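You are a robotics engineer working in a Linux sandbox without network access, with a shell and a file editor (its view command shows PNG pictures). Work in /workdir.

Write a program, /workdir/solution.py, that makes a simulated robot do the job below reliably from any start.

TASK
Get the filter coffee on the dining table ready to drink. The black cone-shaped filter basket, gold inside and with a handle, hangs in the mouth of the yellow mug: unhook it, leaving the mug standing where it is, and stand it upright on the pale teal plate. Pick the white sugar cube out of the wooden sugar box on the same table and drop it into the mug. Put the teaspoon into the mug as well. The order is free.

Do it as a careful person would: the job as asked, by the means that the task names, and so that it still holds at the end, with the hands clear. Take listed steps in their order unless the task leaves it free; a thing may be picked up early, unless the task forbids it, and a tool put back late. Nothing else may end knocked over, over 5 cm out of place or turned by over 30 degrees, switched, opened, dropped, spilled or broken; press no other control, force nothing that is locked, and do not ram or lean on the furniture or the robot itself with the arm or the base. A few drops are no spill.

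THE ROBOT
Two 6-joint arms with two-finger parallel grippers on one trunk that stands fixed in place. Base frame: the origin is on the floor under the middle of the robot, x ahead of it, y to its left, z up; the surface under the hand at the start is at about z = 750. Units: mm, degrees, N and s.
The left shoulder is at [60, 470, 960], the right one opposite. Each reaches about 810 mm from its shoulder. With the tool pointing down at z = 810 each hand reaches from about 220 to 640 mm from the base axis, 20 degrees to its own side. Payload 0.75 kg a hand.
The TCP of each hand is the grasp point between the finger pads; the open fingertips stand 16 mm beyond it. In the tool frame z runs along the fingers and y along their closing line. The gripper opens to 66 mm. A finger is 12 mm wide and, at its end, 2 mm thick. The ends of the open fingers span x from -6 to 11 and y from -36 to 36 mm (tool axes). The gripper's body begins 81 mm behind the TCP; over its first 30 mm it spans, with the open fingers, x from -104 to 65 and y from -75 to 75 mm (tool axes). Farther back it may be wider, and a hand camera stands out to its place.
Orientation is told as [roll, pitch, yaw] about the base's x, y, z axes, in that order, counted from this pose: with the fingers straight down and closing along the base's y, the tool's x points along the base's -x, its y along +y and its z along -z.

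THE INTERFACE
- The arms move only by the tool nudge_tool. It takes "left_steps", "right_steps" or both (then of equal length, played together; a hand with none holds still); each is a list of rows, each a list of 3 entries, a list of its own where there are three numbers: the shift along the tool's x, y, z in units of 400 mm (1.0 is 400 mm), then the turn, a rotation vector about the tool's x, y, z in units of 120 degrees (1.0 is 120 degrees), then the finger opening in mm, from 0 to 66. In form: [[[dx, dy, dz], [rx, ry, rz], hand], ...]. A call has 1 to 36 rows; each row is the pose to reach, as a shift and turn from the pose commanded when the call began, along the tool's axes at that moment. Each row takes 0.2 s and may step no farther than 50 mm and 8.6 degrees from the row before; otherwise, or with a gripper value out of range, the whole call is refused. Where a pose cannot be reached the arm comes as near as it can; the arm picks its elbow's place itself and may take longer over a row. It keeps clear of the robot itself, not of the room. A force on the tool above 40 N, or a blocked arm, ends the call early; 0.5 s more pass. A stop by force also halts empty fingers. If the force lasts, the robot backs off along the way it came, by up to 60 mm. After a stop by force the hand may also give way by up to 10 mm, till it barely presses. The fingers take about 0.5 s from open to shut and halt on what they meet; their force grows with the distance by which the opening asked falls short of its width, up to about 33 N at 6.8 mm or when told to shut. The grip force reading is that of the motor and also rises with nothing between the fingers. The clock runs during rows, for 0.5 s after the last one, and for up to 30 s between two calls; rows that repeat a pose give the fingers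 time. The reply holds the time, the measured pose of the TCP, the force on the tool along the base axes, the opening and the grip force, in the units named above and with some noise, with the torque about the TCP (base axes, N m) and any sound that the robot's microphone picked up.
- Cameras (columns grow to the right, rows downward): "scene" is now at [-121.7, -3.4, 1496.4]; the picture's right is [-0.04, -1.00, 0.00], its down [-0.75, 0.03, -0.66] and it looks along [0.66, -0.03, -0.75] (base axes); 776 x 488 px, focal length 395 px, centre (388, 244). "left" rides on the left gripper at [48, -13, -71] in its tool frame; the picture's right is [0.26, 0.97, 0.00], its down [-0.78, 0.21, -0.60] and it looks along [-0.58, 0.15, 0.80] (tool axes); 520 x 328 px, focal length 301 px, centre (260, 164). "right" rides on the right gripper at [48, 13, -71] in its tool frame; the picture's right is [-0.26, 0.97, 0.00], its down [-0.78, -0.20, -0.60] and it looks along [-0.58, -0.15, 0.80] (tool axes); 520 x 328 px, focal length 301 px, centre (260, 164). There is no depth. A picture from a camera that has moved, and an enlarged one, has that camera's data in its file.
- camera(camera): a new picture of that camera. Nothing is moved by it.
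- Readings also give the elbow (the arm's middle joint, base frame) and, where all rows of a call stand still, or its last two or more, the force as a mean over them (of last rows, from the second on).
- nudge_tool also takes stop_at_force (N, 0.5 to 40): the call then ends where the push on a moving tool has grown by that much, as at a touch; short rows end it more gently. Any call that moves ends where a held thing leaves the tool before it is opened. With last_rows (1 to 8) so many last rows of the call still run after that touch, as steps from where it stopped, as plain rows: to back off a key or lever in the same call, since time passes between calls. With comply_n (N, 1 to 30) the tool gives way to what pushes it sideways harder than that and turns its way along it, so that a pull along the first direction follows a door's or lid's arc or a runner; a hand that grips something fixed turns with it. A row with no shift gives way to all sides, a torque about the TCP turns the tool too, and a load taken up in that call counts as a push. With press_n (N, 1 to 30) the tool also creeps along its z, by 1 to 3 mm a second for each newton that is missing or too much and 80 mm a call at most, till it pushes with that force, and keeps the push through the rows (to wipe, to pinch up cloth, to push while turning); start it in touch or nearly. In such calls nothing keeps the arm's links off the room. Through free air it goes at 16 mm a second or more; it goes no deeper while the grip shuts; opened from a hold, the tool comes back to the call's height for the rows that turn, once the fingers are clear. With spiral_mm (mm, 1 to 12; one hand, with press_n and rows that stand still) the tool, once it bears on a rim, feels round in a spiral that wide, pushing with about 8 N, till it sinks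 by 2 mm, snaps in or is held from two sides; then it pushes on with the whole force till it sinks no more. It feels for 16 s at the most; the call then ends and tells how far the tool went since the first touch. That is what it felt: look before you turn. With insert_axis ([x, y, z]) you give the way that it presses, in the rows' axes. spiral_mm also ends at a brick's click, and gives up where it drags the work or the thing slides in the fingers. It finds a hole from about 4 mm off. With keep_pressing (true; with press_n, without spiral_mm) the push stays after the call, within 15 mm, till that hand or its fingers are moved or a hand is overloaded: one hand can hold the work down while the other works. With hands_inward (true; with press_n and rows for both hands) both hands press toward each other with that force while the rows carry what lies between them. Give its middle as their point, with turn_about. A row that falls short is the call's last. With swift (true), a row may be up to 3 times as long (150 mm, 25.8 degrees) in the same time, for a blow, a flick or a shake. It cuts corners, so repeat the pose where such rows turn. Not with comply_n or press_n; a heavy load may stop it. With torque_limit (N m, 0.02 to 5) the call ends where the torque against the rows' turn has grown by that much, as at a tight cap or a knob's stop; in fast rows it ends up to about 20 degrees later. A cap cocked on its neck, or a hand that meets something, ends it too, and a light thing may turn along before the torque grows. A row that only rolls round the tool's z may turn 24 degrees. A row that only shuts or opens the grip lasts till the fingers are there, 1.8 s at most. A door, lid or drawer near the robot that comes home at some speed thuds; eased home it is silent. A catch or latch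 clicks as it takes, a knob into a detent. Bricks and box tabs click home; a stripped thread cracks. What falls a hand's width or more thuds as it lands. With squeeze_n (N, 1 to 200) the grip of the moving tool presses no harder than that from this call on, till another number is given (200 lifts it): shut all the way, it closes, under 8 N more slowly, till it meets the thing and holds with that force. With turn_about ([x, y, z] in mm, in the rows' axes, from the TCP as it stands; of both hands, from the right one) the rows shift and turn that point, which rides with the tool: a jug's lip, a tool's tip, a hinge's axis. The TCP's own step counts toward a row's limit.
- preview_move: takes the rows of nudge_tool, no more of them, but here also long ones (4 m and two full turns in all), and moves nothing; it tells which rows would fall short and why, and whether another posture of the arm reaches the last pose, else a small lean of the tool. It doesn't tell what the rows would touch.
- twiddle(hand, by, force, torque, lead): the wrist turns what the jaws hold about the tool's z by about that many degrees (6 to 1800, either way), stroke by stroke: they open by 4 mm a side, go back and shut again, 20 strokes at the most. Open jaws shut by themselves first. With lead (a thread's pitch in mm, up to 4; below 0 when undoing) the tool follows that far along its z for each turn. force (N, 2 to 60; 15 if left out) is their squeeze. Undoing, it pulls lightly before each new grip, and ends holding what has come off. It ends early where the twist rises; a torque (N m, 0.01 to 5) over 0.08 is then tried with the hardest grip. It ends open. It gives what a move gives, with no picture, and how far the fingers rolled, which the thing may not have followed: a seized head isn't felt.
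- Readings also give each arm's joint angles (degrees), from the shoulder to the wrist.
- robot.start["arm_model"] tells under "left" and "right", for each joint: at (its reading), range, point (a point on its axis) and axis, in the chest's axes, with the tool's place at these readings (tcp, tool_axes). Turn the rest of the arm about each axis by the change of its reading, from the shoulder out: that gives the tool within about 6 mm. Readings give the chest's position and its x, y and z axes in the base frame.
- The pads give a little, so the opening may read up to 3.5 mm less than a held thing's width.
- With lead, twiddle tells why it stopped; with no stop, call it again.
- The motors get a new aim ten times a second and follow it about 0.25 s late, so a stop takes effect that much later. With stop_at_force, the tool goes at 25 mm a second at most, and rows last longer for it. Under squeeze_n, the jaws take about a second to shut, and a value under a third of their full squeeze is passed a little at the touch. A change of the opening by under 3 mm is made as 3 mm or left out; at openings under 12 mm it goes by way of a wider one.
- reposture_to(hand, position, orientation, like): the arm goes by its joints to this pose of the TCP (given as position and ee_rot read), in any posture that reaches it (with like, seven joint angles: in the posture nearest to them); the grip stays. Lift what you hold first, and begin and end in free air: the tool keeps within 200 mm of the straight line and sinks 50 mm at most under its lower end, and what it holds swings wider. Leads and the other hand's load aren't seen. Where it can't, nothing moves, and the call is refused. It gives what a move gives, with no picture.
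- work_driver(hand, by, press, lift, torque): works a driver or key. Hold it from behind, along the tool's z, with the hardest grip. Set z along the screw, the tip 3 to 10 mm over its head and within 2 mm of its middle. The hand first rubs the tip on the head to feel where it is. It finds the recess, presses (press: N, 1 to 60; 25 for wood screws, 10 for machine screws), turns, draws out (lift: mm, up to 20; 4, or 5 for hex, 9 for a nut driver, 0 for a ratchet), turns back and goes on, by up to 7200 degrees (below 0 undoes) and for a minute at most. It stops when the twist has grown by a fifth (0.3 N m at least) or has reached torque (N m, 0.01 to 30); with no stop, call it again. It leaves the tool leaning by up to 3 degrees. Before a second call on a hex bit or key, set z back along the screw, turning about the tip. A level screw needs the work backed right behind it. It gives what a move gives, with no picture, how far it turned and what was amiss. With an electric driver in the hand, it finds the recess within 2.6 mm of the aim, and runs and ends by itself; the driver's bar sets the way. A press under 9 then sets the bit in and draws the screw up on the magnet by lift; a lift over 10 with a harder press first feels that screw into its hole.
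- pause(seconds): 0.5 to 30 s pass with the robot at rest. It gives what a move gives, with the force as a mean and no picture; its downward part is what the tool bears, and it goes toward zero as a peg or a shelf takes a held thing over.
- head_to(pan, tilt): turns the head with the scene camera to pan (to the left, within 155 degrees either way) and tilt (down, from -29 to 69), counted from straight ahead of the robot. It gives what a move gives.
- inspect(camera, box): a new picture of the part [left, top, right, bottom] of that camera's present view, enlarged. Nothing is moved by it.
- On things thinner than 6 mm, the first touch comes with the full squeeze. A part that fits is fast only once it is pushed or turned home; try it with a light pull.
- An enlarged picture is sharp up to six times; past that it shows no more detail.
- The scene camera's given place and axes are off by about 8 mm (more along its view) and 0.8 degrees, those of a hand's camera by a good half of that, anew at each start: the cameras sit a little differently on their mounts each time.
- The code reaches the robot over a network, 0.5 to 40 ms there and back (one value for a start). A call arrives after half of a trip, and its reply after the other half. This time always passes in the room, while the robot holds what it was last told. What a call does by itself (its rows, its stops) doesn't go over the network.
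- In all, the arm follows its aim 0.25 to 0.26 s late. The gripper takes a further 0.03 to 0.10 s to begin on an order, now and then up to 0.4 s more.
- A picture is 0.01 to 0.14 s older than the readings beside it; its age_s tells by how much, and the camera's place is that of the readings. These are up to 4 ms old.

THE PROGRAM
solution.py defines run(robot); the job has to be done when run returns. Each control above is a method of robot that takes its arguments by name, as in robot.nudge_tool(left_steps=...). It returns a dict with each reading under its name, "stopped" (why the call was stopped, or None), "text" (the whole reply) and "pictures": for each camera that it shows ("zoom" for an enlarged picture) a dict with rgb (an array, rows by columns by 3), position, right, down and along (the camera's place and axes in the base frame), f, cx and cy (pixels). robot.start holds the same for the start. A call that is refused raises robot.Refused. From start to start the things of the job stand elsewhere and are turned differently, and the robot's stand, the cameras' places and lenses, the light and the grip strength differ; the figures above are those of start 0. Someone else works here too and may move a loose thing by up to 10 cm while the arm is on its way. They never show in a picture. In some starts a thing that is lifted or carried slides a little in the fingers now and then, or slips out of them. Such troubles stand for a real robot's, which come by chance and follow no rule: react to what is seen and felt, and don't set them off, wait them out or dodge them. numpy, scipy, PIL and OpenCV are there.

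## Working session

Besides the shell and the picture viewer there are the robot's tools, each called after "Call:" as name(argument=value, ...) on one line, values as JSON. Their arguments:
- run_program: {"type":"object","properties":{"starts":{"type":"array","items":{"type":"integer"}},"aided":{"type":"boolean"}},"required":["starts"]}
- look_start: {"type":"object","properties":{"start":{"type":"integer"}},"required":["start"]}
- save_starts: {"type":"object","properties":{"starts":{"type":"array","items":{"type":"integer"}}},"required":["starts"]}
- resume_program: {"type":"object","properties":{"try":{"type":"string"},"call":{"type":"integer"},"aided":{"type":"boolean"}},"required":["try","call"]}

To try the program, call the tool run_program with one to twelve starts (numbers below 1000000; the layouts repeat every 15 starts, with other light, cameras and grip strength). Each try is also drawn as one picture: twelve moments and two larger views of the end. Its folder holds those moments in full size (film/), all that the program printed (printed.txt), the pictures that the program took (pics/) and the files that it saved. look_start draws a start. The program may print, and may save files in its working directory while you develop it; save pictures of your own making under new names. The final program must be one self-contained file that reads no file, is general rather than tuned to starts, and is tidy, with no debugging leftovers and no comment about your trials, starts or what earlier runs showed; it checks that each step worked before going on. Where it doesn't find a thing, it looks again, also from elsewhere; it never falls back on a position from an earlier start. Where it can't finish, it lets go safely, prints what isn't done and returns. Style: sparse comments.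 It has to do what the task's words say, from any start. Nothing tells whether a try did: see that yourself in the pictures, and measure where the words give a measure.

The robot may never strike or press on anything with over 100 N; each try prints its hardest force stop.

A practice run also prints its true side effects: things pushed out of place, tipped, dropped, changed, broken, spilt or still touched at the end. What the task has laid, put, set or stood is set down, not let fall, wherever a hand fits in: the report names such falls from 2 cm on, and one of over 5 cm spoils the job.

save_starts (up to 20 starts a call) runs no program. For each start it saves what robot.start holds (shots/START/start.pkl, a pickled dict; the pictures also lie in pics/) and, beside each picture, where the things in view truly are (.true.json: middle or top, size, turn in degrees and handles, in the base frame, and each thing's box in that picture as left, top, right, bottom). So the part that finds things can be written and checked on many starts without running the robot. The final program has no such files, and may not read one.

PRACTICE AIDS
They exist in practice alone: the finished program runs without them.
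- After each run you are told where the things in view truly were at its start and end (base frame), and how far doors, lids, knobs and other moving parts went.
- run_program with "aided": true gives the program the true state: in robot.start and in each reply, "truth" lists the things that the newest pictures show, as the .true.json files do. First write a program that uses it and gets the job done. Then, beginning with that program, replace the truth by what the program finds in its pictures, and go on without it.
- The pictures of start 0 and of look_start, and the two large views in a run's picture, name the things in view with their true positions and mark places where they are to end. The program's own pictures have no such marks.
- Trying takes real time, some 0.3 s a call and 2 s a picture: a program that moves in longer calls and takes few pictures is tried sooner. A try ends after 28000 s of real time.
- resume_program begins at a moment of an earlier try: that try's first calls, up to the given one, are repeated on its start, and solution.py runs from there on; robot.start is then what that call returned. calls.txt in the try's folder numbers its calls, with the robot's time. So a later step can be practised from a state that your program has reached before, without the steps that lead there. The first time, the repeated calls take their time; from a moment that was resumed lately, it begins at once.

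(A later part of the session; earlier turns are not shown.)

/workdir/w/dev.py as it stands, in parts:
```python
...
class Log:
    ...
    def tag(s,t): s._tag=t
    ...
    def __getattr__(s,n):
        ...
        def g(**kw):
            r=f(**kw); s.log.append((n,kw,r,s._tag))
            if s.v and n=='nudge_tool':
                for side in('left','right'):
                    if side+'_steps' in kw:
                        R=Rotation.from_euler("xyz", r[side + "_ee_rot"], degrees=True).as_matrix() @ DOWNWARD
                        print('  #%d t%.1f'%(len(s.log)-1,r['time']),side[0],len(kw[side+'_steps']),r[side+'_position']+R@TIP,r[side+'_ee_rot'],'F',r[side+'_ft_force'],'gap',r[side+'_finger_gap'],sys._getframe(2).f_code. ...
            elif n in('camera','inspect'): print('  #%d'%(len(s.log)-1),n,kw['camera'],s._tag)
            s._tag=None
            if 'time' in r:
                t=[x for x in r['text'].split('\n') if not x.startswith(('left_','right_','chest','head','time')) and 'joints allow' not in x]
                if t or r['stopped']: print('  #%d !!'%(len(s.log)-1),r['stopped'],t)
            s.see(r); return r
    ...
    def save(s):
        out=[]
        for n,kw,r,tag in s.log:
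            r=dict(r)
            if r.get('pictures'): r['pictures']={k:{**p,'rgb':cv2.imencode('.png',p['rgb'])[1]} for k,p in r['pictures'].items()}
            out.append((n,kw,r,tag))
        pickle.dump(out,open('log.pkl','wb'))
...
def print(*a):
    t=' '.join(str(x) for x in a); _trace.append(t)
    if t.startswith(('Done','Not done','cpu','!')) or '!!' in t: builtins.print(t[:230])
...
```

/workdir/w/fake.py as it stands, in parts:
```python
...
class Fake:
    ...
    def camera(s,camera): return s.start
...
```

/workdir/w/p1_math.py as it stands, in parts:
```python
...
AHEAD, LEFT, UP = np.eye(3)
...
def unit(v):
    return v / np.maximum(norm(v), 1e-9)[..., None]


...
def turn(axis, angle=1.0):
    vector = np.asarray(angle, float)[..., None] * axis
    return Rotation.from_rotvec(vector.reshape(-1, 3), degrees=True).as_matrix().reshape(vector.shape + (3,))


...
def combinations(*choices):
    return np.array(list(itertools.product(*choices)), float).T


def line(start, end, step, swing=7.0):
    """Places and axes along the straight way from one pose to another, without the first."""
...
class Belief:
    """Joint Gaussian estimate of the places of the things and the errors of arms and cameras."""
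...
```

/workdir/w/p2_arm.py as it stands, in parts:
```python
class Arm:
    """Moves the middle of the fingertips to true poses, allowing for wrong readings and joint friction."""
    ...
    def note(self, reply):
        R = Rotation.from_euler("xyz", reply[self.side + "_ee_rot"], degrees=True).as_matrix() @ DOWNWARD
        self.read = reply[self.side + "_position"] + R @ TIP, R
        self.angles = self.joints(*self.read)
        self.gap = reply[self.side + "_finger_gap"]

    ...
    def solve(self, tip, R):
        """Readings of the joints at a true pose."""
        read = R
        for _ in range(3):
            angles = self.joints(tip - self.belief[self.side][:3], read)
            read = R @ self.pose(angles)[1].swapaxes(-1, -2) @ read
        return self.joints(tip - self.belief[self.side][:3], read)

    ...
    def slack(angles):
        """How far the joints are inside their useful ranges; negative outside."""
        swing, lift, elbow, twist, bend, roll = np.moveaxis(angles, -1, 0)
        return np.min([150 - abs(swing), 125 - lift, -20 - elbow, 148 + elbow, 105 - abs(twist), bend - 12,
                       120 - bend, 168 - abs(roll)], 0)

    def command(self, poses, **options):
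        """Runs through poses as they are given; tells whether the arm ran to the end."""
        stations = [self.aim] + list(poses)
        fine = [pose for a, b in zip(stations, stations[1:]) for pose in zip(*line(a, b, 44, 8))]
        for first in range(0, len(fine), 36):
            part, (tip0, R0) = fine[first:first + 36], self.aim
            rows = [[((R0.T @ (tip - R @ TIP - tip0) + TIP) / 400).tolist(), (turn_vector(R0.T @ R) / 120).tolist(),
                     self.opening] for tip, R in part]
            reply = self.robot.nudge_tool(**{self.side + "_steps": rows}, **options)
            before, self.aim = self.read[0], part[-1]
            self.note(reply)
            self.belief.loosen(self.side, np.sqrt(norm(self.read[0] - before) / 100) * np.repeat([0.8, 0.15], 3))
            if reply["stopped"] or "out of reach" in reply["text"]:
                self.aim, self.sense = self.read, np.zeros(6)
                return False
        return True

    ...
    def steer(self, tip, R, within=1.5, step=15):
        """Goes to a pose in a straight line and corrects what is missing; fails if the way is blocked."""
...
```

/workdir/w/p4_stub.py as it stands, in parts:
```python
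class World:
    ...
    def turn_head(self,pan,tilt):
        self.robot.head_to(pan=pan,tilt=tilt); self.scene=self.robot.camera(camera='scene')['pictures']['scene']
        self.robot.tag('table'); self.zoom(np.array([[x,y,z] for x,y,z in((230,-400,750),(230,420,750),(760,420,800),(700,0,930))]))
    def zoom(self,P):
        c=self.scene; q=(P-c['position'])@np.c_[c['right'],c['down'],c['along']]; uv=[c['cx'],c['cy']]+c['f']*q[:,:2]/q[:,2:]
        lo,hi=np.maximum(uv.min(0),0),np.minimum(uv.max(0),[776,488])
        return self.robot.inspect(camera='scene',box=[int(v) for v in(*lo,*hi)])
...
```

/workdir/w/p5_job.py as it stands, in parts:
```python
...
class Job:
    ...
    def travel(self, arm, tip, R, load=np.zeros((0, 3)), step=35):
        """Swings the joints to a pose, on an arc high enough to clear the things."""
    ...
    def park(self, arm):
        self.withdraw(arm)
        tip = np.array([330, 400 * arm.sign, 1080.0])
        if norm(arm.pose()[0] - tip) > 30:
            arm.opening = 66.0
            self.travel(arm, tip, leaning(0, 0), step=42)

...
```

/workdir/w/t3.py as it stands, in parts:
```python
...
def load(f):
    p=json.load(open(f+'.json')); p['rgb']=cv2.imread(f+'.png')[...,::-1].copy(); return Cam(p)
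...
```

Call:
run_program(starts=[2,3,4,5,7,8,9,11,12,13,14,25], aided=true)

```text
start 2: the program ran to its end; ended at 117 s after 94 calls; force stops 1, the hardest at 54 N; side effects: none; picture: runs/007_start2/film.png
truly, at the start (base frame, mm): filter basket middle [524.0, -30.0, 882.0], turned 0.0 degrees; teal plate middle [350.0, 278.0, 758.0], turned -105.0 degrees; sugar cube middle [590.0, 140.0, 762.0], turned 0.0 degrees; yellow mug middle [525.0, -30.0, 796.0], turned 0.0 degrees; teaspoon middle [440.0, -180.0, 753.0], turned 90.0 degrees; wooden sugar box middle [605.0, 140.0, 777.0], turned 0.0 degrees
truly, at the end (base frame, mm): filter basket middle [361.0, 269.0, 796.0], turned -40.0 degrees; teal plate middle [350.0, 278.0, 758.0], turned -105.0 degrees; sugar cube middle [517.0, -28.0, 762.0], turned 140.0 degrees; yellow mug middle [525.0, -30.0, 796.0], turned 0.0 degrees; teaspoon middle [518.0, -25.0, 809.0], turned 176.0 degrees
  #84 !! stopped in row 1 (right hand): the force on the tool passed its limit at 54 N (the readings are from after the stop); the commanded pose is now the measured one ['stops so far: 1, the hardest at 54 N', 'stopped in row 1 (
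  #85 !! None ['stops so far: 1, the hardest at 54 N']
  #86 !! None ['stops so far: 1, the hardest at 54 N']
  #87 !! None ['stops so far: 1, the hardest at 54 N']
  #89 !! None ['stops so far: 1, the hardest at 54 N']
  #90 !! None ['stops so far: 1, the hardest at 54 N']
  #91 !! None ['stops so far: 1, the hardest at 54 N']
  #92 !! None ['stops so far: 1, the hardest at 54 N']
  #93 !! None ['stops so far: 1, the hardest at 54 N']
Done.
cpu 2

start 3: the program ran to its end; ended at 119 s after 96 calls; force stops 0; side effects: none; picture: runs/007_start3/film.png
truly, at the start (base frame, mm): filter basket middle [524.0, 20.0, 882.0], turned 0.0 degrees; teal plate middle [340.0, 212.0, 758.0], turned 174.0 degrees; sugar cube middle [590.0, 190.0, 762.0], turned 0.0 degrees; yellow mug middle [525.0, 20.0, 796.0], turned 0.0 degrees; teaspoon middle [440.0, -130.0, 753.0], turned 90.0 degrees; wooden sugar box middle [605.0, 190.0, 777.0], turned 0.0 degrees
truly, at the end (base frame, mm): filter basket middle [346.0, 202.0, 796.0], turned -15.0 degrees; teal plate middle [340.0, 212.0, 758.0], turned 174.0 degrees; sugar cube middle [512.0, 40.0, 762.0], turned 6.0 degrees; yellow mug middle [525.0, 20.0, 796.0], turned 0.0 degrees; teaspoon middle [502.0, 21.0, 811.0], turned -26.0 degrees
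Done.
cpu 2

start 4: the program ran to its end; ended at 97 s after 89 calls; force stops 1, the hardest at 47 N; side effects: none; picture: runs/007_start4/film.png
truly, at the start (base frame, mm): filter basket middle [524.0, -30.0, 882.0], turned 0.0 degrees; teal plate middle [383.0, 158.0, 758.0], turned -88.0 degrees; sugar cube middle [590.0, 140.0, 762.0], turned 0.0 degrees; yellow mug middle [525.0, -30.0, 796.0], turned 0.0 degrees; teaspoon middle [440.0, -180.0, 753.0], turned 90.0 degrees; wooden sugar box middle [605.0, 140.0, 777.0], turned 0.0 degrees
truly, at the end (base frame, mm): filter basket middle [397.0, 172.0, 796.0], turned 30.0 degrees; teal plate middle [383.0, 158.0, 758.0], turned -88.0 degrees; sugar cube middle [542.0, 105.0, 762.0], turned -3.0 degrees; yellow mug middle [525.0, -30.0, 796.0], turned 0.0 degrees; teaspoon middle [518.0, -31.0, 809.0], turned -158.0 degrees
  #79 !! stopped in row 1 (right hand): the force on the tool passed its limit at 47 N (the readings are from after the stop); the commanded pose is now the measured one ['stops so far: 1, the hardest at 47 N', 'stopped in row 1 (
  #80 !! None ['stops so far: 1, the hardest at 47 N']
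  #81 !! None ['stops so far: 1, the hardest at 47 N']
  #82 !! None ['stops so far: 1, the hardest at 47 N']
  #84 !! None ['stops so far: 1, the hardest at 47 N']
  #85 !! None ['stops so far: 1, the hardest at 47 N']
  #86 !! None ['stops so far: 1, the hardest at 47 N']
  #87 !! None ['stops so far: 1, the hardest at 47 N']
  #88 !! None ['stops so far: 1, the hardest at 47 N']
Not done: sugar cube into the mug
cpu 2

start 5: the program ran to its end; ended at 104 s after 90 calls; force stops 0; side effects: none; picture: runs/007_start5/film.png
truly, at the start (base frame, mm): filter basket middle [524.0, -30.0, 882.0], turned 0.0 degrees; teal plate middle [365.0, 266.0, 758.0], turned -75.0 degrees; sugar cube middle [590.0, 140.0, 762.0], turned 0.0 degrees; yellow mug middle [525.0, -30.0, 796.0], turned 0.0 degrees; teaspoon middle [440.0, -180.0, 753.0], turned 90.0 degrees; wooden sugar box middle [605.0, 140.0, 777.0], turned 0.0 degrees
truly, at the end (base frame, mm): filter basket middle [375.0, 270.0, 796.0], turned 39.0 degrees; teal plate middle [365.0, 266.0, 758.0], turned -75.0 degrees; sugar cube middle [520.0, -18.0, 764.0], turned -175.0 degrees; yellow mug middle [525.0, -30.0, 796.0], turned 0.0 degrees; teaspoon middle [517.0, -28.0, 809.0], turned -139.0 degrees
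Not done: teaspoon into the mug
cpu 2

start 7: the program ran to its end; ended at 104 s after 84 calls; force stops 0; side effects: none; picture: runs/007_start7/film.png
truly, at the start (base frame, mm): filter basket middle [474.0, -30.0, 882.0], turned 0.0 degrees; teal plate middle [307.0, 278.0, 758.0], turned 75.0 degrees; sugar cube middle [540.0, 140.0, 762.0], turned 0.0 degrees; yellow mug middle [475.0, -30.0, 796.0], turned 0.0 degrees; teaspoon middle [390.0, -180.0, 753.0], turned 90.0 degrees; wooden sugar box middle [555.0, 140.0, 777.0], turned 0.0 degrees
truly, at the end (base frame, mm): filter basket middle [322.0, 269.0, 796.0], turned -34.0 degrees; teal plate middle [307.0, 278.0, 758.0], turned 75.0 degrees; sugar cube middle [471.0, -20.0, 764.0], turned -167.0 degrees; yellow mug middle [475.0, -30.0, 796.0], turned 0.0 degrees; teaspoon middle [459.0, -23.0, 809.0], turned -70.0 degrees
Done.
cpu 2

start 8: the program ran to its end; ended at 108 s after 86 calls; force stops 0; side effects: none; picture: runs/007_start8/film.png
truly, at the start (base frame, mm): filter basket middle [524.0, -30.0, 882.0], turned 0.0 degrees; teal plate middle [371.0, 238.0, 758.0], turned 137.0 degrees; sugar cube middle [590.0, 140.0, 762.0], turned 0.0 degrees; yellow mug middle [525.0, -30.0, 796.0], turned 0.0 degrees; teaspoon middle [440.0, -180.0, 753.0], turned 90.0 degrees
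truly, at the end (base frame, mm): filter basket middle [387.0, 250.0, 796.0], turned 43.0 degrees; teal plate middle [371.0, 238.0, 758.0], turned 136.0 degrees; sugar cube middle [507.0, -12.0, 762.0], turned 4.0 degrees; yellow mug middle [525.0, -30.0, 796.0], turned 0.0 degrees; teaspoon middle [511.0, -23.0, 809.0], turned -87.0 degrees
Done.
cpu 2

start 9: the program ran to its end; ended at 110 s after 90 calls; force stops 0; side effects: none; picture: runs/007_start9/film.png
truly, at the start (base frame, mm): filter basket middle [524.0, -30.0, 882.0], turned 0.0 degrees; teal plate middle [383.0, 165.0, 758.0], turned -77.0 degrees; sugar cube middle [590.0, 140.0, 762.0], turned 0.0 degrees; yellow mug middle [525.0, -30.0, 796.0], turned 0.0 degrees; teaspoon middle [440.0, -180.0, 753.0], turned 90.0 degrees; wooden sugar box middle [605.0, 140.0, 777.0], turned 0.0 degrees
truly, at the end (base frame, mm): filter basket middle [391.0, 178.0, 796.0], turned 52.0 degrees; teal plate middle [383.0, 165.0, 758.0], turned -77.0 degrees; sugar cube middle [532.0, -20.0, 764.0], turned -173.0 degrees; yellow mug middle [525.0, -30.0, 796.0], turned 0.0 degrees; teaspoon middle [516.0, -24.0, 809.0], turned -168.0 degrees
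Done.
cpu 2

start 11: the program ran to its end; ended at 107 s after 88 calls; force stops 1, the hardest at 48 N; side effects: none; picture: runs/007_start11/film.png
truly, at the start (base frame, mm): filter basket middle [574.0, 20.0, 882.0], turned 0.0 degrees; teal plate middle [426.0, 305.0, 758.0], turned -89.0 degrees; sugar cube middle [640.0, 190.0, 762.0], turned 0.0 degrees; yellow mug middle [575.0, 20.0, 796.0], turned 0.0 degrees; teaspoon middle [490.0, -130.0, 753.0], turned 90.0 degrees
truly, at the end (base frame, mm): filter basket middle [450.0, 310.0, 796.0], turned -5.0 degrees; teal plate middle [426.0, 305.0, 758.0], turned -89.0 degrees; sugar cube middle [574.0, 37.0, 764.0], turned -27.0 degrees; yellow mug middle [575.0, 20.0, 796.0], turned 0.0 degrees; teaspoon middle [563.0, 14.0, 808.0], turned 109.0 degrees
  #79 !! stopped in row 1 (right hand): the force on the tool passed its limit at 48 N (the readings are from after the stop); the commanded pose is now the measured one ['stops so far: 1, the hardest at 48 N', 'stopped in row 1 (
  #80 !! None ['stops so far: 1, the hardest at 48 N']
  #81 !! None ['stops so far: 1, the hardest at 48 N']
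  #82 !! None ['stops so far: 1, the hardest at 48 N']
  #84 !! None ['stops so far: 1, the hardest at 48 N']
  #85 !! None ['stops so far: 1, the hardest at 48 N']
  #86 !! None ['stops so far: 1, the hardest at 48 N']
  #87 !! None ['stops so far: 1, the hardest at 48 N']
Done.
cpu 2

start 12: the program ran to its end; ended at 137 s after 117 calls; force stops 0; side effects: none; picture: runs/007_start12/film.png
truly, at the start (base frame, mm): filter basket middle [524.0, -30.0, 882.0], turned 0.0 degrees; teal plate middle [348.0, 175.0, 758.0], turned 68.0 degrees; sugar cube middle [590.0, 140.0, 762.0], turned 0.0 degrees; yellow mug middle [525.0, -30.0, 796.0], turned 0.0 degrees; teaspoon middle [440.0, -180.0, 753.0], turned 90.0 degrees
truly, at the end (base frame, mm): filter basket middle [346.0, 185.0, 796.0], turned 66.0 degrees; teal plate middle [349.0, 174.0, 758.0], turned 67.0 degrees; sugar cube middle [520.0, -17.0, 762.0], turned -3.0 degrees; yellow mug middle [525.0, -30.0, 796.0], turned 0.0 degrees; teaspoon middle [507.0, -10.0, 816.0], turned -105.0 degrees
  #31 !! stopped in row 8 (left hand): the held thing left the tool; the commanded pose is now the measured one ['stopped in row 8 (left hand): the held thing left the tool; the commanded pose is now the measured one']
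Done.
cpu 3

start 13: the program ran to its end; ended at 108 s after 90 calls; force stops 0; side effects: none; picture: runs/007_start13/film.png
truly, at the start (base frame, mm): filter basket middle [474.0, -30.0, 882.0], turned 0.0 degrees; teal plate middle [318.0, 245.0, 758.0], turned 82.0 degrees; sugar cube middle [540.0, 140.0, 762.0], turned 0.0 degrees; yellow mug middle [475.0, -30.0, 796.0], turned 0.0 degrees; teaspoon middle [390.0, -180.0, 753.0], turned 90.0 degrees; wooden sugar box middle [555.0, 140.0, 777.0], turned 0.0 degrees
truly, at the end (base frame, mm): filter basket middle [334.0, 260.0, 796.0], turned 37.0 degrees; teal plate middle [318.0, 245.0, 758.0], turned 82.0 degrees; sugar cube middle [465.0, -18.0, 762.0], turned 2.0 degrees; yellow mug middle [475.0, -30.0, 796.0], turned 0.0 degrees; teaspoon middle [465.0, -25.0, 809.0], turned -134.0 degrees
Done.
cpu 2

start 14: the program ran to its end; ended at 167 s after 133 calls; force stops 1, the hardest at 45 N; side effects: none; picture: runs/007_start14/film.png
truly, at the start (base frame, mm): filter basket middle [524.0, 20.0, 882.0], turned 0.0 degrees; teal plate middle [341.0, 232.0, 758.0], turned -94.0 degrees; sugar cube middle [590.0, 190.0, 762.0], turned 0.0 degrees; yellow mug middle [525.0, 20.0, 796.0], turned 0.0 degrees; teaspoon middle [440.0, -130.0, 753.0], turned 90.0 degrees; wooden sugar box middle [605.0, 190.0, 777.0], turned 0.0 degrees
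truly, at the end (base frame, mm): filter basket middle [353.0, 225.0, 796.0], turned -17.0 degrees; teal plate middle [341.0, 232.0, 758.0], turned -94.0 degrees; sugar cube middle [508.0, 29.0, 762.0], turned -23.0 degrees; yellow mug middle [525.0, 20.0, 796.0], turned 0.0 degrees; teaspoon middle [505.0, 26.0, 809.0], turned -23.0 degrees
 is now the measured one ['stops so far: 1, the hardest at 45 N', 'stopped in row 1 (
  #82 !! None ['stops so far: 1, the hardest at 45 N']
  #83 !! None ['stops so far: 1, the hardest at 45 N']
  #84 !! None ['stops so far: 1, the hardest at 45 N']
  #85 !! None ['stops so far: 1, the hardest at 45 N']
  #86 !! None ['stops so far: 1, the hardest at 45 N']
  #89 !! None ['stops so far: 1, the hardest at 45 N']
  #91 !! None ['stops so far: 1, the hardest at 45 N']
  #93 !! None ['stops so far: 1, the hardest at 45 N']
  #95 !! None ['stops so far: 1, the hardest at 45 N']
  #96 !! None ['stops so far: 1, the hardest at 45 N']
  #97 !! None ['stops so far: 1, the hardest at 45 N']
  #98 !! None ['stops so far: 1, the hardest at 45 N']
  #99 !! None ['stops so far: 1, the hardest at 45 N']
  #100 !! None ['stops so far: 1, the hardest at 45 N']
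  #101 !! None ['stops so far: 1, the hardest at 45 N']
  #102 !! None ['stops so far: 1, the hardest at 45 N']
  #103 !! stopped in row 6 (right hand): the held thing left the tool; the commanded pose is now the measured one ['stops so far: 1, the hardest at 45 N', 'stopped in row 6 (right hand): the held thing left the tool; the commanded
  #104 !! None ['stops so far: 1, the hardest at 45 N']
  #105 !! None ['stops so far: 1, the hardest at 45 N']
  #106 !! None ['stops so far: 1, the hardest at 45 N']
  #107 !! None ['stops so far: 1, the hardest at 45 N']
  #110 !! None ['stops so far: 1, the hardest at 45 N']
  #112 !! None ['stops so far: 1, the hardest at 45 N']
  #114 !! None ['stops so far: 1, the hardest at 45 N']
  #116 !! None ['stops so far: 1, the hardest at 45 N']
  #117 !! None ['stops so far: 1, the hardest at 45 N']
  #118 !! None ['stops so far: 1, the hardest at 45 N']
  #119 !! None ['stops so far: 1, the hardest at 45 N']
  #120 !! None ['stops so far: 1, the hardest at 45 N']
  #121 !! None ['stops so far: 1, the hardest at 45 N']
  #122 !! None ['stops so far: 1, the hardest at 45 N']
  #123 !! None ['stops so far: 1, the hardest at 45 N']
  #124 !! None ['stops so far: 1, the hardest at 45 N']
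  #125 !! None ['stops so far: 1, the hardest at 45 N']
  #126 !! None ['stops so far: 1, the hardest at 45 N']
  #128 !! None ['stops so far: 1, the hardest at 45 N']
  #129 !! None ['stops so far: 1, the hardest at 45 N']
  #130 !! None ['stops so far: 1, the hardest at 45 N']
  #131 !! None ['stops so far: 1, the hardest at 45 N']
  #132 !! None ['stops so far: 1, the hardest at 45 N']
Done.
cpu 3

start 25: the program ran to its end; ended at 92 s after 82 calls; force stops 0; side effects: none; picture: runs/007_start25/film.png
truly, at the start (base frame, mm): filter basket middle [574.0, -30.0, 882.0], turned 0.0 degrees; teal plate middle [418.0, 157.0, 758.0], turned -87.0 degrees; sugar cube middle [640.0, 140.0, 762.0], turned 0.0 degrees; yellow mug middle [575.0, -30.0, 796.0], turned 0.0 degrees; teaspoon middle [490.0, -180.0, 753.0], turned 90.0 degrees
truly, at the end (base frame, mm): filter basket middle [430.0, 165.0, 796.0], turned 40.0 degrees; teal plate middle [418.0, 157.0, 758.0], turned -87.0 degrees; sugar cube middle [718.0, 126.0, 762.0], turned -3.0 degrees; yellow mug middle [575.0, -30.0, 796.0], turned 0.0 degrees; teaspoon middle [564.0, -36.0, 809.0], turned 121.0 degrees
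Not done: sugar cube into the mug
cpu 3
```

```bash
cd /workdir; f(){ echo "== $1"; grep -v 'stops so far: 1, the hardest at .. N.\]$' runs/007_start$1/trace.txt | awk "/#$2 /,/#$3 /" | cut -c1-190; }; f 2 76 86; f 4 42 62;  f 25 42 60; f 12 24 48
```

```text
== 2
  #76 camera right look teaspoon
  #77 t92.4 r 3 [ 374.8 -172.2  767.4] [0.0, 28.0, -90.3] F [-8.7, -7.1, 6.2] gap 36.1 follow glide steer
  #78 camera right look teaspoon
  #79 t93.3 r 2 [ 373.8 -167.1  759.9] [0.1, 28.0, -89.8] F [-8.8, -7.3, 6.5] gap 36.1 follow glide steer
  #80 t94.2 r 2 [ 375.5 -161.2  758.8] [0.2, 28.1, -89.6] F [-9.1, -7.7, 4.8] gap 36.1 follow glide touch_down
  #81 t95.1 r 2 [ 375.9 -162.   756.6] [0.1, 27.8, -90.2] F [-2.1, -3.3, 6.3] gap 36.1 follow glide touch_down
  #82 t96.1 r 2 [ 376.4 -161.7  756.6] [0.4, 28.0, -89.9] F [2.6, -2.4, 9.4] gap 36.3 follow glide touch_down
  #83 t97.0 r 2 [ 376.6 -161.7  756.6] [0.1, 28.2, -90.2] F [-5.0, -3.6, 13.2] gap 36.3 follow glide touch_down
  #84 t97.7 r 2 [ 369.4 -161.   756.2] [-0.9, 28.2, -89.7] F [-5.3, -3.5, -0.1] gap 15.9 grip move_spoon place_spoon
  #84 !! stopped in row 1 (right hand): the force on the tool passed its limit at 54 N (the readings are from after the stop); the commanded pose is now the measured one ['stops so far: 1, t
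      * teaspoon [366.0, -123.0, 753.0] yaw 91.0 tilt 0 [750.0, 757.0]
  #85 t99.7 r 7 [ 368.  -162.1  822.1] [-1.5, 27.9, -90.1] F [-1.9, 0.1, -10.6] gap 10.8 follow glide shift
      * teaspoon [366.0, -123.0, 820.0] yaw 90.0 tilt 0 [816.0, 823.0]
  #86 t101.2 r 5 [ 367.6 -162.8  866.5] [-1.4, 27.9, -90.0] F [-1.0, 0.6, -9.5] gap 10.8 follow glide shift
== 4
  #42 t48.0 l 6 [335.3 204.7 866.6] [-13.7, -24.9, 36.1] F [6.9, -6.9, -6.2] gap 44.0 follow glide shift
  #43 t51.0 l 12 [ 329.7  400.7 1078.8] [-0.4, 0.4, 0.2] F [-0.6, -1.8, -8.9] gap 65.9 follow travel park
  #44 inspect scene find teal plate
  #45 inspect scene find filter basket
  #46 inspect scene find wooden sugar box
  #47 inspect scene find yellow mug
  #48 inspect scene find sugar cube
cube plan left 0.08943388838455606 270.0 16.0 8.0 [-28.8  19.9 -38.7 -12.2  57.   67.7]
cube plan right 54.61088319517182 90.0 12.0 0.0 [ 47.1   0.9  -0.    8.2  82.1 -43.4]
  #49 t55.4 l 18 [576.5 168.6 858.6] [7.9, -15.9, -92.0] F [-21.3, 11.9, -0.8] gap 31.9 follow travel close_in
  #50 camera left look sugar cube
  #51 t56.9 l 5 [581.3 153.2 811.4] [8.1, -16.0, -92.5] F [-20.8, 12.3, 1.7] gap 31.9 follow glide steer
      * sugar cube [548.0, 109.0, 762.0] yaw -3.0 tilt 0 [756.0, 768.0]
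  #52 camera left look sugar cube
      * sugar cube [546.0, 108.0, 762.0] yaw -3.0 tilt 0 [756.0, 768.0]
  #53 t57.9 l 2 [582.5 152.5 811.7] [8.4, -16.1, -92.5] F [-11.6, 7.6, 1.4] gap 28.9 grip move_cube place_cube
      * sugar cube [542.0, 105.0, 762.0] yaw -3.0 tilt 0 [756.0, 768.0]
  #54 t59.4 l 5 [580.9 152.6 847.5] [7.8, -15.9, -92.5] F [-4.5, 1.0, -8.8] gap 28.9 follow glide shift
  #55 t63.5 l 18 [ 331.2  399.3 1078.8] [-0.8, 0.1, -0.1] F [12.7, -3.7, 6.7] gap 65.9 follow travel park
  #56 inspect scene find wooden sugar box
  #57 inspect scene find yellow mug
  #58 inspect scene find sugar cube
cube plan left 1.4218046284952726 -3.0000000000000004 12.0 0.0 [-39.4  20.3 -38.5   8.   62.3 -39.5]
cube plan right 55.88262290336656 177.0 16.0 0.0 [  46.8    0.7   -0.    12.4  100.9 -128.9]
  #59 inspect scene find wooden sugar box
  #60 inspect scene find yellow mug
  #61 inspect scene find sugar cube
cube plan left 1.4218046284952726 -3.0000000000000004 12.0 0.0 [-39.4  20.3 -38.5   8.   62.3 -39.5]
cube plan right 55.88262290336656 177.0 16.0 0.0 [  46.8    0.7   -0.    12.4  100.9 -128.9]
  #62 inspect scene find wooden sugar box
== 25
  #42 inspect scene find yellow mug
  #43 inspect scene find sugar cube
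cube plan left 0.5166756578287104 0.0 28.0 0.0 [-34.3  14.3 -30.2  19.6  52.1 -43.5]
cube plan right 54.61088319517182 90.0 12.0 0.0 [ 44.5   0.9  -0.    8.6  82.5 -46. ]
  #44 t51.8 l 18 [590.6 140.8 849.2] [-0.2, -27.7, 0.2] F [-16.7, 12.2, 1.9] gap 32.0 follow travel close_in
  #45 camera left look sugar cube
  #46 t53.4 l 5 [613.7 138.3 807.2] [-0.1, -27.8, 0.1] F [-19.1, 13.4, 3.0] gap 32.0 follow glide steer
      * sugar cube [718.0, 126.0, 762.0] yaw -3.0 tilt 0 [756.0, 768.0]
  #47 camera left look sugar cube
  #48 t54.3 l 2 [614.8 139.2 807.8] [0.2, -28.1, 0.0] F [-7.6, 6.3, 3.6] gap 29.0 grip move_cube place_cube
  #49 t56.0 l 5 [614.7 138.5 849.5] [0.2, -27.7, 0.0] F [11.2, -8.5, -6.0] gap 29.0 follow glide shift
  #50 t59.7 l 16 [ 332.2  399.8 1078.4] [-0.7, 0.3, 0.2] F [12.4, -3.9, 5.3] gap 66.0 follow travel park
  #51 inspect scene find wooden sugar box
  #52 inspect scene find yellow mug
  #53 inspect scene find sugar cube
cube plan left 1.9090906848832125 -3.0000000000000004 52.0 -8.0 [-32.7   7.4 -27.6  44.6  26.8 -66.3]
cube plan right 54.953440777366154 -3.0000000000000004 16.0 -8.0 [ 46.1   0.5  -0.  -17.3  85.9  48.5]
  #54 inspect scene find wooden sugar box
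  #55 inspect scene find yellow mug
  #56 inspect scene find sugar cube
cube plan left 1.9090906848832125 -3.0000000000000004 52.0 -8.0 [-32.7   7.4 -27.6  44.6  26.8 -66.3]
cube plan right 54.953440777366154 -3.0000000000000004 16.0 -8.0 [ 46.1   0.5  -0.  -17.3  85.9  48.5]
  #57 inspect scene find wooden sugar box
  #58 inspect scene find yellow mug
  #59 inspect scene find sugar cube
cube plan left 1.9090906848832125 -3.0000000000000004 52.0 -8.0 [-32.7   7.4 -27.6  44.6  26.8 -66.3]
cube plan right 54.953440777366154 -3.0000000000000004 16.0 -8.0 [ 46.1   0.5  -0.  -17.3  85.9  48.5]
  #60 inspect scene find yellow mug
== 12
  #24 t25.8 l 5 [514.9  22.5 899.4] [-12.9, -24.4, 5.5] F [-19.0, 17.9, -0.8] gap 43.9 follow glide steer
  #25 t26.8 l 2 [515.6  21.4 899.5] [-13.3, -24.3, 5.2] F [17.3, -20.8, -1.8] gap 43.9 follow glide steer
  #26 t27.7 l 2 [515.5  25.  900.7] [-12.9, -24.6, 5.4] F [21.4, -24.4, 0.8] gap 43.9 follow glide steer
  #27 t28.6 l 2 [514.4  23.6 901.6] [-13.4, -24.2, 5.6] F [-3.2, 3.9, -8.9] gap 43.9 follow glide steer
  #28 camera left look filter basket
  #29 t29.9 l 2 [514.5  23.6 902.4] [-13.4, -24.2, 5.6] F [5.9, -7.5, -0.9] gap 2.3 grip move_basket place_basket
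      * filter basket [529.0, -27.0, 887.0] yaw 5.0 tilt 6 [840.0, 934.0]
  #30 t31.7 l 6 [516.   24.4 938.4] [-12.9, -24.0, 5.4] F [-2.2, 1.7, -10.4] gap 2.3 follow glide shift
      * filter basket [528.0, -27.0, 923.0] yaw 4.0 tilt 6 [876.0, 970.0]
  #31 t34.4 l 19 [401.6 145.5 937.6] [-13.0, -23.7, 23.4] F [-0.9, 0.6, 1.3] gap 0.0 follow glide carry_basket
  #31 !! stopped in row 8 (left hand): the held thing left the tool; the commanded pose is now the measured one ['stopped in row 8 (left hand): the held thing left the tool; the commanded po
      * filter basket [413.0, 165.0, 804.0] yaw 60.0 tilt 10 [751.0, 856.0]
  #32 t35.6 l 2 [400.9 145.1 937.2] [-13.1, -23.4, 23.6] F [-2.5, 3.6, -2.5] gap 43.9 grip move_basket place_basket
  #33 t37.3 l 6 [374.7 150.1 989. ] [-12.6, -23.6, 23.5] F [0.7, 0.4, -9.5] gap 43.9 follow glide shift
  #34 t40.0 l 11 [ 331.3  399.8 1079.9] [-0.5, 0.0, 0.1] F [13.6, -4.3, 6.1] gap 66.0 follow travel park
  #35 inspect scene find teal plate
  #36 inspect scene find filter basket
basket plan left 0.0003682493327233549 15.0 [399.6  99.3 811. ] [-55.2  41.1 -70.   21.9  60.6 -54.4]
  #37 t44.0 l 16 [375.1  87.2 893.2] [12.3, -14.9, -13.1] F [-8.9, 15.5, -0.4] gap 43.9 follow travel close_in
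  #38 camera left look filter basket
  #39 t45.3 l 4 [385.6  88.3 857.3] [12.2, -14.9, -13.3] F [1.3, -3.7, 5.8] gap 43.9 follow glide steer
  #40 t46.2 l 2 [386.5  93.2 850.9] [12.4, -14.7, -13.3] F [2.7, -6.5, 4.7] gap 43.9 follow glide steer
  #41 camera left look filter basket
  #42 t47.6 l 4 [401.   98.7 812.5] [12.4, -14.4, -13.1] F [2.0, -4.0, 6.1] gap 43.9 follow glide steer
  #43 t48.5 l 2 [399.1 102.  806.5] [12.6, -14.4, -13.2] F [11.3, -17.1, -3.9] gap 43.9 follow glide steer
  #44 t49.4 l 2 [398.6 102.5 807.6] [12.7, -14.3, -13.2] F [-0.3, 2.6, -9.2] gap 43.9 follow glide steer
  #45 t50.3 l 2 [399.9  99.6 811.5] [12.6, -14.7, -13.1] F [-1.0, 2.0, -8.1] gap 43.9 follow glide steer
  #46 camera left look filter basket
  #47 t51.5 l 2 [400.6  99.2 814.6] [12.6, -15.0, -13.4] F [1.2, -0.5, 0.0] gap 2.3 grip move_basket place_basket
      * filter basket [407.0, 161.0, 804.0] yaw 65.0 tilt 11 [753.0, 854.0]
  #48 t53.2 l 6 [398.9  98.  850. ] [12.6, -14.7, -13.3] F [-1.0, 1.2, -9.9] gap 2.3 follow glide shift
```

```bash
cd /workdir; f(){ echo "== $1"; grep -v 'stops so far: 1, the hardest at .. N.\]$' runs/007_start$1/trace.txt | awk "/#$2 /,/#$3 /" | cut -c1-190; }; f 14 74 126 | grep -v 'spoon plan'; f 5 80 90
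```

```text
== 14
  #74 t85.9 r 2 [ 440.7 -173.1  760.7] [-0.2, 27.8, -90.1] F [-12.3, -7.1, 6.0] gap 35.9 follow glide steer
  #75 t86.8 r 2 [ 440.8 -167.6  758.9] [0.4, 28.3, -89.7] F [-8.7, -6.2, 6.7] gap 35.9 follow glide touch_down
  #76 t87.8 r 2 [ 440.6 -168.5  756.2] [0.1, 27.8, -90.0] F [-14.3, -7.4, 5.4] gap 35.9 follow glide touch_down
  #77 t88.7 r 2 [ 439.8 -167.7  753.8] [0.0, 28.1, -89.8] F [-1.2, -1.2, 6.3] gap 35.9 follow glide touch_down
  #78 t89.6 r 2 [ 439.4 -167.9  751.7] [-0.1, 28.1, -89.8] F [-1.5, -2.3, 6.9] gap 36.1 follow glide touch_down
  #79 t90.5 r 2 [ 439.6 -168.   751.7] [-0.3, 28.0, -90.2] F [-8.9, -6.2, 9.0] gap 36.3 follow glide touch_down
  #80 t91.5 r 2 [ 440.8 -167.4  751.7] [0.3, 28.4, -89.8] F [-4.7, -5.0, 13.8] gap 37.2 follow glide touch_down
  #81 t92.3 r 2 [ 439.  -166.8  751.8] [-0.3, 28.5, -90.2] F [-4.6, -3.2, -0.6] gap 21.1 grip move_spoon place_spoon
  #81 !! stopped in row 1 (right hand): the force on the tool passed its limit at 45 N (the readings are from after the stop); the commanded pose is now the measured one ['stops so far: 1, t
      * teaspoon [443.0, -129.0, 753.0] yaw 89.0 tilt 0 [750.0, 757.0]
  #82 t94.2 r 7 [ 435.2 -167.5  819.2] [-0.4, 28.4, -89.8] F [-0.6, 0.5, -9.8] gap 0.0 follow glide shift
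      * teaspoon [441.0, -129.0, 753.0] yaw 86.0 tilt 0 [750.0, 757.0]
  #83 t95.7 r 5 [ 434.1 -167.9  863. ] [-0.5, 28.3, -89.7] F [-4.0, -0.3, -10.2] gap 0.0 follow glide shift
  #84 t96.8 r 2 [ 434.9 -167.8  864.4] [-0.5, 28.4, -89.6] F [-3.4, -0.1, -8.7] gap 35.9 grip move_spoon place_spoon
  #85 t98.4 r 5 [ 435.2 -169.8  908.7] [-0.5, 28.0, -90.0] F [-2.4, -0.8, -11.1] gap 35.9 follow glide shift
  #86 t102.7 r 19 [ 329.7 -400.3 1079.6] [0.3, 0.1, 0.5] F [9.1, 4.1, 0.9] gap 65.9 follow travel park
  #87 inspect scene find yellow mug
  #88 inspect scene find teaspoon
  #89 t107.3 r 19 [ 435.8 -209.6  838. ] [0.8, 28.2, -93.1] F [5.1, 0.4, 6.0] gap 35.9 follow travel close_in
  #90 camera right look teaspoon
  #91 t108.8 r 5 [ 433.1 -189.5  788.7] [-0.4, 27.7, -94.1] F [-12.7, -6.5, 5.3] gap 35.9 follow glide steer
  #92 camera right look teaspoon
  #93 t110.0 r 3 [ 436.9 -175.5  767.2] [-0.5, 28.1, -94.3] F [-11.4, -8.4, 4.6] gap 35.9 follow glide steer
  #94 camera right look teaspoon
  #95 t110.9 r 2 [ 439.5 -171.7  760.1] [-0.1, 28.0, -94.1] F [-13.2, -7.5, 6.3] gap 35.9 follow glide steer
  #96 t111.8 r 2 [ 438.5 -168.   758.5] [0.1, 28.1, -93.9] F [-10.2, -6.5, 6.3] gap 35.9 follow glide touch_down
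  #97 t112.8 r 2 [ 438.3 -167.1  756. ] [0.0, 28.0, -94.1] F [-12.9, -6.6, 7.5] gap 35.9 follow glide touch_down
  #98 t113.7 r 2 [ 438.5 -166.8  754.1] [0.2, 28.1, -94.0] F [-9.1, -6.1, 6.5] gap 35.9 follow glide touch_down
  #99 t114.6 r 2 [ 438.4 -166.8  751.8] [0.3, 28.2, -93.7] F [-6.3, -3.9, 6.3] gap 35.9 follow glide touch_down
  #100 t115.5 r 2 [ 438.9 -167.   751.6] [0.0, 28.0, -94.2] F [-13.2, -7.0, 8.5] gap 36.7 follow glide touch_down
  #101 t116.4 r 2 [ 439.3 -166.8  751.7] [0.2, 28.0, -94.0] F [-14.9, -9.2, 14.6] gap 37.0 follow glide touch_down
  #102 t117.5 r 2 [ 439.  -165.1  751.8] [0.1, 28.1, -93.7] F [-11.9, -6.0, 13.1] gap 11.0 grip move_spoon place_spoon
      * teaspoon [445.0, -128.0, 754.0] yaw 86.0 tilt 1 [750.0, 757.0]
  #103 t119.8 r 7 [ 438.6 -167.   815.7] [0.6, 27.8, -93.2] F [-4.9, -1.9, -2.0] gap 0.0 follow glide shift
  #103 !! stopped in row 6 (right hand): the held thing left the tool; the commanded pose is now the measured one ['stops so far: 1, the hardest at 45 N', 'stopped in row 6 (right hand): the
      * teaspoon [449.0, -134.0, 753.0] yaw 82.0 tilt 0 [750.0, 757.0]
  #104 t121.3 r 5 [ 436.1 -167.   857.1] [0.0, 27.8, -93.3] F [-2.7, -1.4, -9.7] gap 0.0 follow glide shift
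  #105 t122.4 r 2 [ 436.6 -166.8  858.2] [0.0, 27.8, -93.4] F [-0.3, 0.1, -8.7] gap 35.9 grip move_spoon place_spoon
  #106 t123.9 r 5 [ 436.3 -167.2  903.3] [0.1, 27.8, -93.5] F [-1.7, -0.4, -10.1] gap 35.9 follow glide shift
  #107 t128.3 r 19 [ 329.4 -400.2 1080.6] [0.8, -0.4, -0.3] F [6.4, 3.4, -1.0] gap 65.9 follow travel park
  #108 inspect scene find yellow mug
  #109 inspect scene find teaspoon
  #110 t133.1 r 20 [ 439.9 -211.9  838. ] [0.8, 28.8, -97.5] F [5.3, 0.4, 6.0] gap 35.9 follow travel close_in
  #111 camera right look teaspoon
  #112 t134.6 r 5 [ 437.  -194.9  789. ] [-0.4, 27.9, -98.3] F [-13.1, -6.7, 5.1] gap 35.9 follow glide steer
  #113 camera right look teaspoon
  #114 t135.8 r 3 [ 442.2 -180.9  768.8] [-0.5, 27.7, -98.4] F [-11.9, -7.7, 6.8] gap 35.9 follow glide steer
  #115 camera right look teaspoon
  #116 t136.7 r 2 [ 442.9 -176.   759.8] [0.0, 27.8, -98.1] F [-12.2, -6.6, 5.4] gap 35.9 follow glide steer
  #117 t137.8 r 2 [ 443.4 -171.9  756.9] [0.4, 28.3, -97.5] F [-11.8, -7.2, 6.2] gap 35.9 follow glide touch_down
  #118 t138.7 r 2 [ 444.  -171.2  754.5] [0.1, 28.2, -97.8] F [-13.0, -6.1, 6.0] gap 35.9 follow glide touch_down
  #119 t139.7 r 2 [ 444.7 -172.2  751.7] [-0.2, 27.7, -98.3] F [-11.8, -6.9, 5.7] gap 35.9 follow glide touch_down
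  #120 t140.6 r 2 [ 445.9 -170.9  751.8] [0.5, 28.2, -97.7] F [-3.0, -2.5, 8.4] gap 36.3 follow glide touch_down
  #121 t141.5 r 2 [ 446.  -171.   751.7] [0.1, 28.5, -98.6] F [-3.0, -2.2, 8.0] gap 35.9 follow glide touch_down
  #122 t142.6 r 2 [ 443.9 -170.2  751.8] [-0.2, 28.5, -98.2] F [-2.9, -1.0, 10.1] gap 11.0 grip move_spoon place_spoon
      * teaspoon [452.0, -134.0, 754.0] yaw 82.0 tilt 1 [750.0, 757.0]
  #123 t144.6 r 7 [ 442.9 -172.2  818.2] [0.1, 28.1, -98.2] F [1.0, 1.0, -9.2] gap 11.0 follow glide shift
      * teaspoon [451.0, -135.0, 821.0] yaw 82.0 tilt 1 [818.0, 825.0]
  #124 t146.1 r 5 [ 441.8 -172.4  861.5] [-0.1, 28.0, -98.2] F [-3.0, -0.1, -10.4] gap 11.0 follow glide shift
      * teaspoon [449.0, -135.0, 865.0] yaw 82.0 tilt 1 [861.0, 869.0]
mug plan right 0.03842215626840523 [496.6  25.7 866.9] [  36.8   31.2  -56.2   66.1   44.5 -107.3]
  #125 t154.1 r 36 [473.8  29.9 970.3] [-17.5, -53.8, 108.0] F [-19.2, -15.0, -2.2] gap 10.8 follow travel over_mug
      * teaspoon [485.0, 27.0, 941.0] yaw -16.0 tilt 86 [875.0, 1008.0]
  #126 t155.0 r 2 [474.4  32.3 968.4] [-20.9, -52.9, 112.4] F [-19.7, -15.3, -2.8] gap 10.8 follow travel over_mug
== 5
  #80 inspect scene find yellow mug
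  #81 t96.9 r 2 [550.2 -26.  957.4] [-1.2, -47.5, 5.4] F [3.4, 3.4, -3.8] gap 11.1 follow glide steer
      * teaspoon [541.0, -31.0, 915.0] yaw -166.0 tilt 75 [851.0, 980.0]
  #82 t98.0 r 2 [550.7 -25.3 957.6] [-0.7, -47.6, 4.9] F [15.2, 20.6, 0.6] gap 36.1 grip move_spoon place_spoon
      * sugar cube [520.0, -18.0, 764.0] yaw -175.0 tilt 90 [756.0, 772.0]
      * teaspoon [517.0, -28.0, 809.0] yaw -139.0 tilt 56 [752.0, 866.0]
  #83 t99.6 r 5 [550.8 -24.6 992.4] [-1.9, -46.8, 6.1] F [-18.7, -22.7, -5.6] gap 36.1 follow glide shift
  #84 t103.3 r 16 [ 329.7 -399.2 1078.3] [-0.8, -0.2, -0.1] F [12.1, 3.8, 5.7] gap 65.9 follow travel park
  #85 inspect scene find yellow mug
  #86 inspect scene find teaspoon
  #87 inspect scene find yellow mug
  #88 inspect scene find teaspoon
  #89 inspect scene find yellow mug
  #90 inspect scene find teaspoon
```

```bash
cd /workdir; cp -r w/p5_job.py w/old/p5_v1.py; sed -i "s/('left_','right_','chest','head','time')/('left_','right_','chest','head','time','stops so far','stopped in')/" w/dev.py
cat > w/e2.py <<'E'
def run(robot):
    job=Job(robot); L,Rr=job.arms; w=job.world
    job.park(L); job.park(Rr); w.turn_head(0,45)
    eye=np.array(w.scene['position']); tip=np.array([330,-40,1060.]); z=-LEFT
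    v=unit(tip-z*90-eye); z=unit(z-v*(z@v))
    for gap in(24,):
      for roll in(0,45,90,135):
        for sg in(1,-1):
            y=turn(z,roll)@v*sg; R=np.c_[np.cross(y,z),y,z]
            if L.slack(L.solve(tip,R))>0:
                L.opening=float(gap); job.travel(L,tip,R); L.steer(tip,R); print(roll,sg,L.angles)
                robot.tag('shape'); w.zoom(tip-z*80+combinations((-75,75),(-110,110),(-75,75)).T); robot.camera(camera='left'); break
E
cat w/p1_math.py w/p2_arm.py w/p3_things.py w/p4_stub.py w/p5_job.py w/e2.py w/dev.py > solution.py
```

```text
(no output)
```

Call:
run_program(starts=[1], aided=true)

```text
start 1: the program ran to its end; ended at 6 s after 5 calls; force stops 0; side effects: none; picture: runs/008_start1/film.png
truly, at the start (base frame, mm): filter basket middle [524.0, -30.0, 882.0], turned 0.0 degrees; teal plate middle [399.0, 262.0, 758.0], turned 176.0 degrees; sugar cube middle [590.0, 140.0, 762.0], turned 0.0 degrees; yellow mug middle [525.0, -30.0, 796.0], turned 0.0 degrees; teaspoon middle [440.0, -180.0, 753.0], turned 90.0 degrees; wooden sugar box middle [605.0, 140.0, 777.0], turned 0.0 degrees
truly, at the end (base frame, mm): filter basket middle [524.0, -30.0, 882.0], turned 0.0 degrees; teal plate middle [399.0, 262.0, 758.0], turned 176.0 degrees; sugar cube middle [590.0, 140.0, 762.0], turned 0.0 degrees; yellow mug middle [525.0, -30.0, 796.0], turned 0.0 degrees; teaspoon middle [440.0, -180.0, 753.0], turned 90.0 degrees
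cpu 0
```

```bash
cd /workdir; cat > w/e2.py <<'E'
def run(robot):
    job=Job(robot); L,Rr=job.arms; w=job.world
    job.park(L); job.park(Rr); w.turn_head(0,45)
    eye=np.array(w.scene['position']); mid=np.array([380,60,1060.]); v=unit(mid-eye)
    for d in([0,1,0],[0,-1,0],[1,0,0],[-1,0,0],[1,1,0],[-1,0,-.8]):
        d=unit(np.array(d,float)); R0=Rotation.align_vectors([v],[d])[0].as_matrix()
        R=turn(v,np.arange(0,360,10.))@R0; tips=mid+R[...,2]*80; s=L.slack(L.solve(tips,R)); i=s.argmax()
        print('!',d,s[i])
        if s[i]>0:
            L.opening=24.; job.travel(L,tips[i],R[i]); L.steer(tips[i],R[i])
            robot.tag('shape'); w.zoom(mid+combinations((-65,65),(-110,110),(-65,65)).T)
E
cat w/p1_math.py w/p2_arm.py w/p3_things.py w/p4_stub.py w/p5_job.py w/e2.py w/dev.py > solution.py; python w/fake.py 1
```

```text
== 1
! [0. 1. 0.] 42.51210184968206
! [ 0. -1.  0.] 34.974034010825946
! [1. 0. 0.] 38.03946002198265
! [-1.  0.  0.] 42.850703227435645
! [0.7 0.7 0. ] 43.063461450111554
! [-0.8  0.  -0.6] 14.975698946076179
9 206 0.1
```

Call:
run_program(starts=[1], aided=true)

```text
start 1: the program ran to its end; ended at 54 s after 24 calls; force stops 0; side effects: none; picture: runs/009_start1/film.png
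truly, at the start (base frame, mm): filter basket middle [524.0, -30.0, 882.0], turned 0.0 degrees; teal plate middle [399.0, 262.0, 758.0], turned 176.0 degrees; sugar cube middle [590.0, 140.0, 762.0], turned 0.0 degrees; yellow mug middle [525.0, -30.0, 796.0], turned 0.0 degrees; teaspoon middle [440.0, -180.0, 753.0], turned 90.0 degrees; wooden sugar box middle [605.0, 140.0, 777.0], turned 0.0 degrees
truly, at the end (base frame, mm): filter basket middle [524.0, -30.0, 882.0], turned 0.0 degrees; teal plate middle [399.0, 262.0, 758.0], turned 176.0 degrees; sugar cube middle [590.0, 140.0, 762.0], turned 0.0 degrees; yellow mug middle [525.0, -30.0, 796.0], turned 0.0 degrees; teaspoon middle [440.0, -180.0, 753.0], turned 90.0 degrees; wooden sugar box middle [605.0, 140.0, 777.0], turned 0.0 degrees
! [0. 1. 0.] 43.44087482364701
! [ 0. -1.  0.] 36.012829946576474
! [1. 0. 0.] 38.80556646289515
! [-1.  0.  0.] 41.697828840634934
! [0.7 0.7 0. ] 43.73252590328225
! [-0.8  0.  -0.6] 16.356137821922644
cpu 1
```

```bash
cd /workdir; cat > w/shape.py <<'E'
import pickle,sys
exec(open('w/p1_math.py').read()); exec(open('w/p2_arm.py').read())
log=pickle.load(open('runs/009_start1/log.pkl','rb'))
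class Rb: start=log[0][2]
a=Arm(Rb,'left',Belief()); ims=[]
for n,kw,r,tag in log[1:]:
    if n=='nudge_tool': a.note(r)
    if tag=='shape':
        c=r['pictures']['zoom']; im=cv2.imdecode(c['rgb'],1); im=(255*(im/255)**.6).astype(np.uint8)
        tip,R=a.read; C=np.c_[c['right'],c['down'],c['along']]
        d=abs((unit(tip-R[:,2]*80-c['position']))@R); ax=AHEAD if d[1]>d[0] else LEFT
        if min(d[:2])>.5 or d[2]>.4: ims.append(cv2.resize(im,(700,620))); continue
        s=2.8; u,v=np.meshgrid(np.arange(700),np.arange(620))
        off=25 if ax is AHEAD else 0
        P=tip+(((u-350)/s-off)[...,None]*ax+((v-590)/s)[...,None]*UP)@R.T
        q=(P-c['position'])@C; uv=([c['cx']-.5,c['cy']-.5]+c['f']*q[...,:2]/q[...,2:]).astype(np.float32)
        o=cv2.remap(im,uv,None,cv2.INTER_CUBIC)
        for k in range(-140,141,20):
            x=int(350+(k+off)*s); cv2.line(o,(x,0),(x,620),(255,255,0) if k==0 else (255,0,0),1); cv2.putText(o,str(k),(x+2,12),0,.4,(255,255,0))
        for k in range(0,220,20):
            y=int(590-k*s); cv2.line(o,(0,y),(700,y),(255,0,0),1); cv2.putText(o,str(k),(2,y-2),0,.4,(255,255,0))
        ims.append(o)
cv2.imwrite('w/a.png',np.vstack([np.hstack(ims[:2]),np.hstack(ims[2:4])])[...,::-1]); cv2.imwrite('w/b.png',np.hstack(ims[4:])[...,::-1])
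E
python w/shape.py
```

```text
(no output)
```

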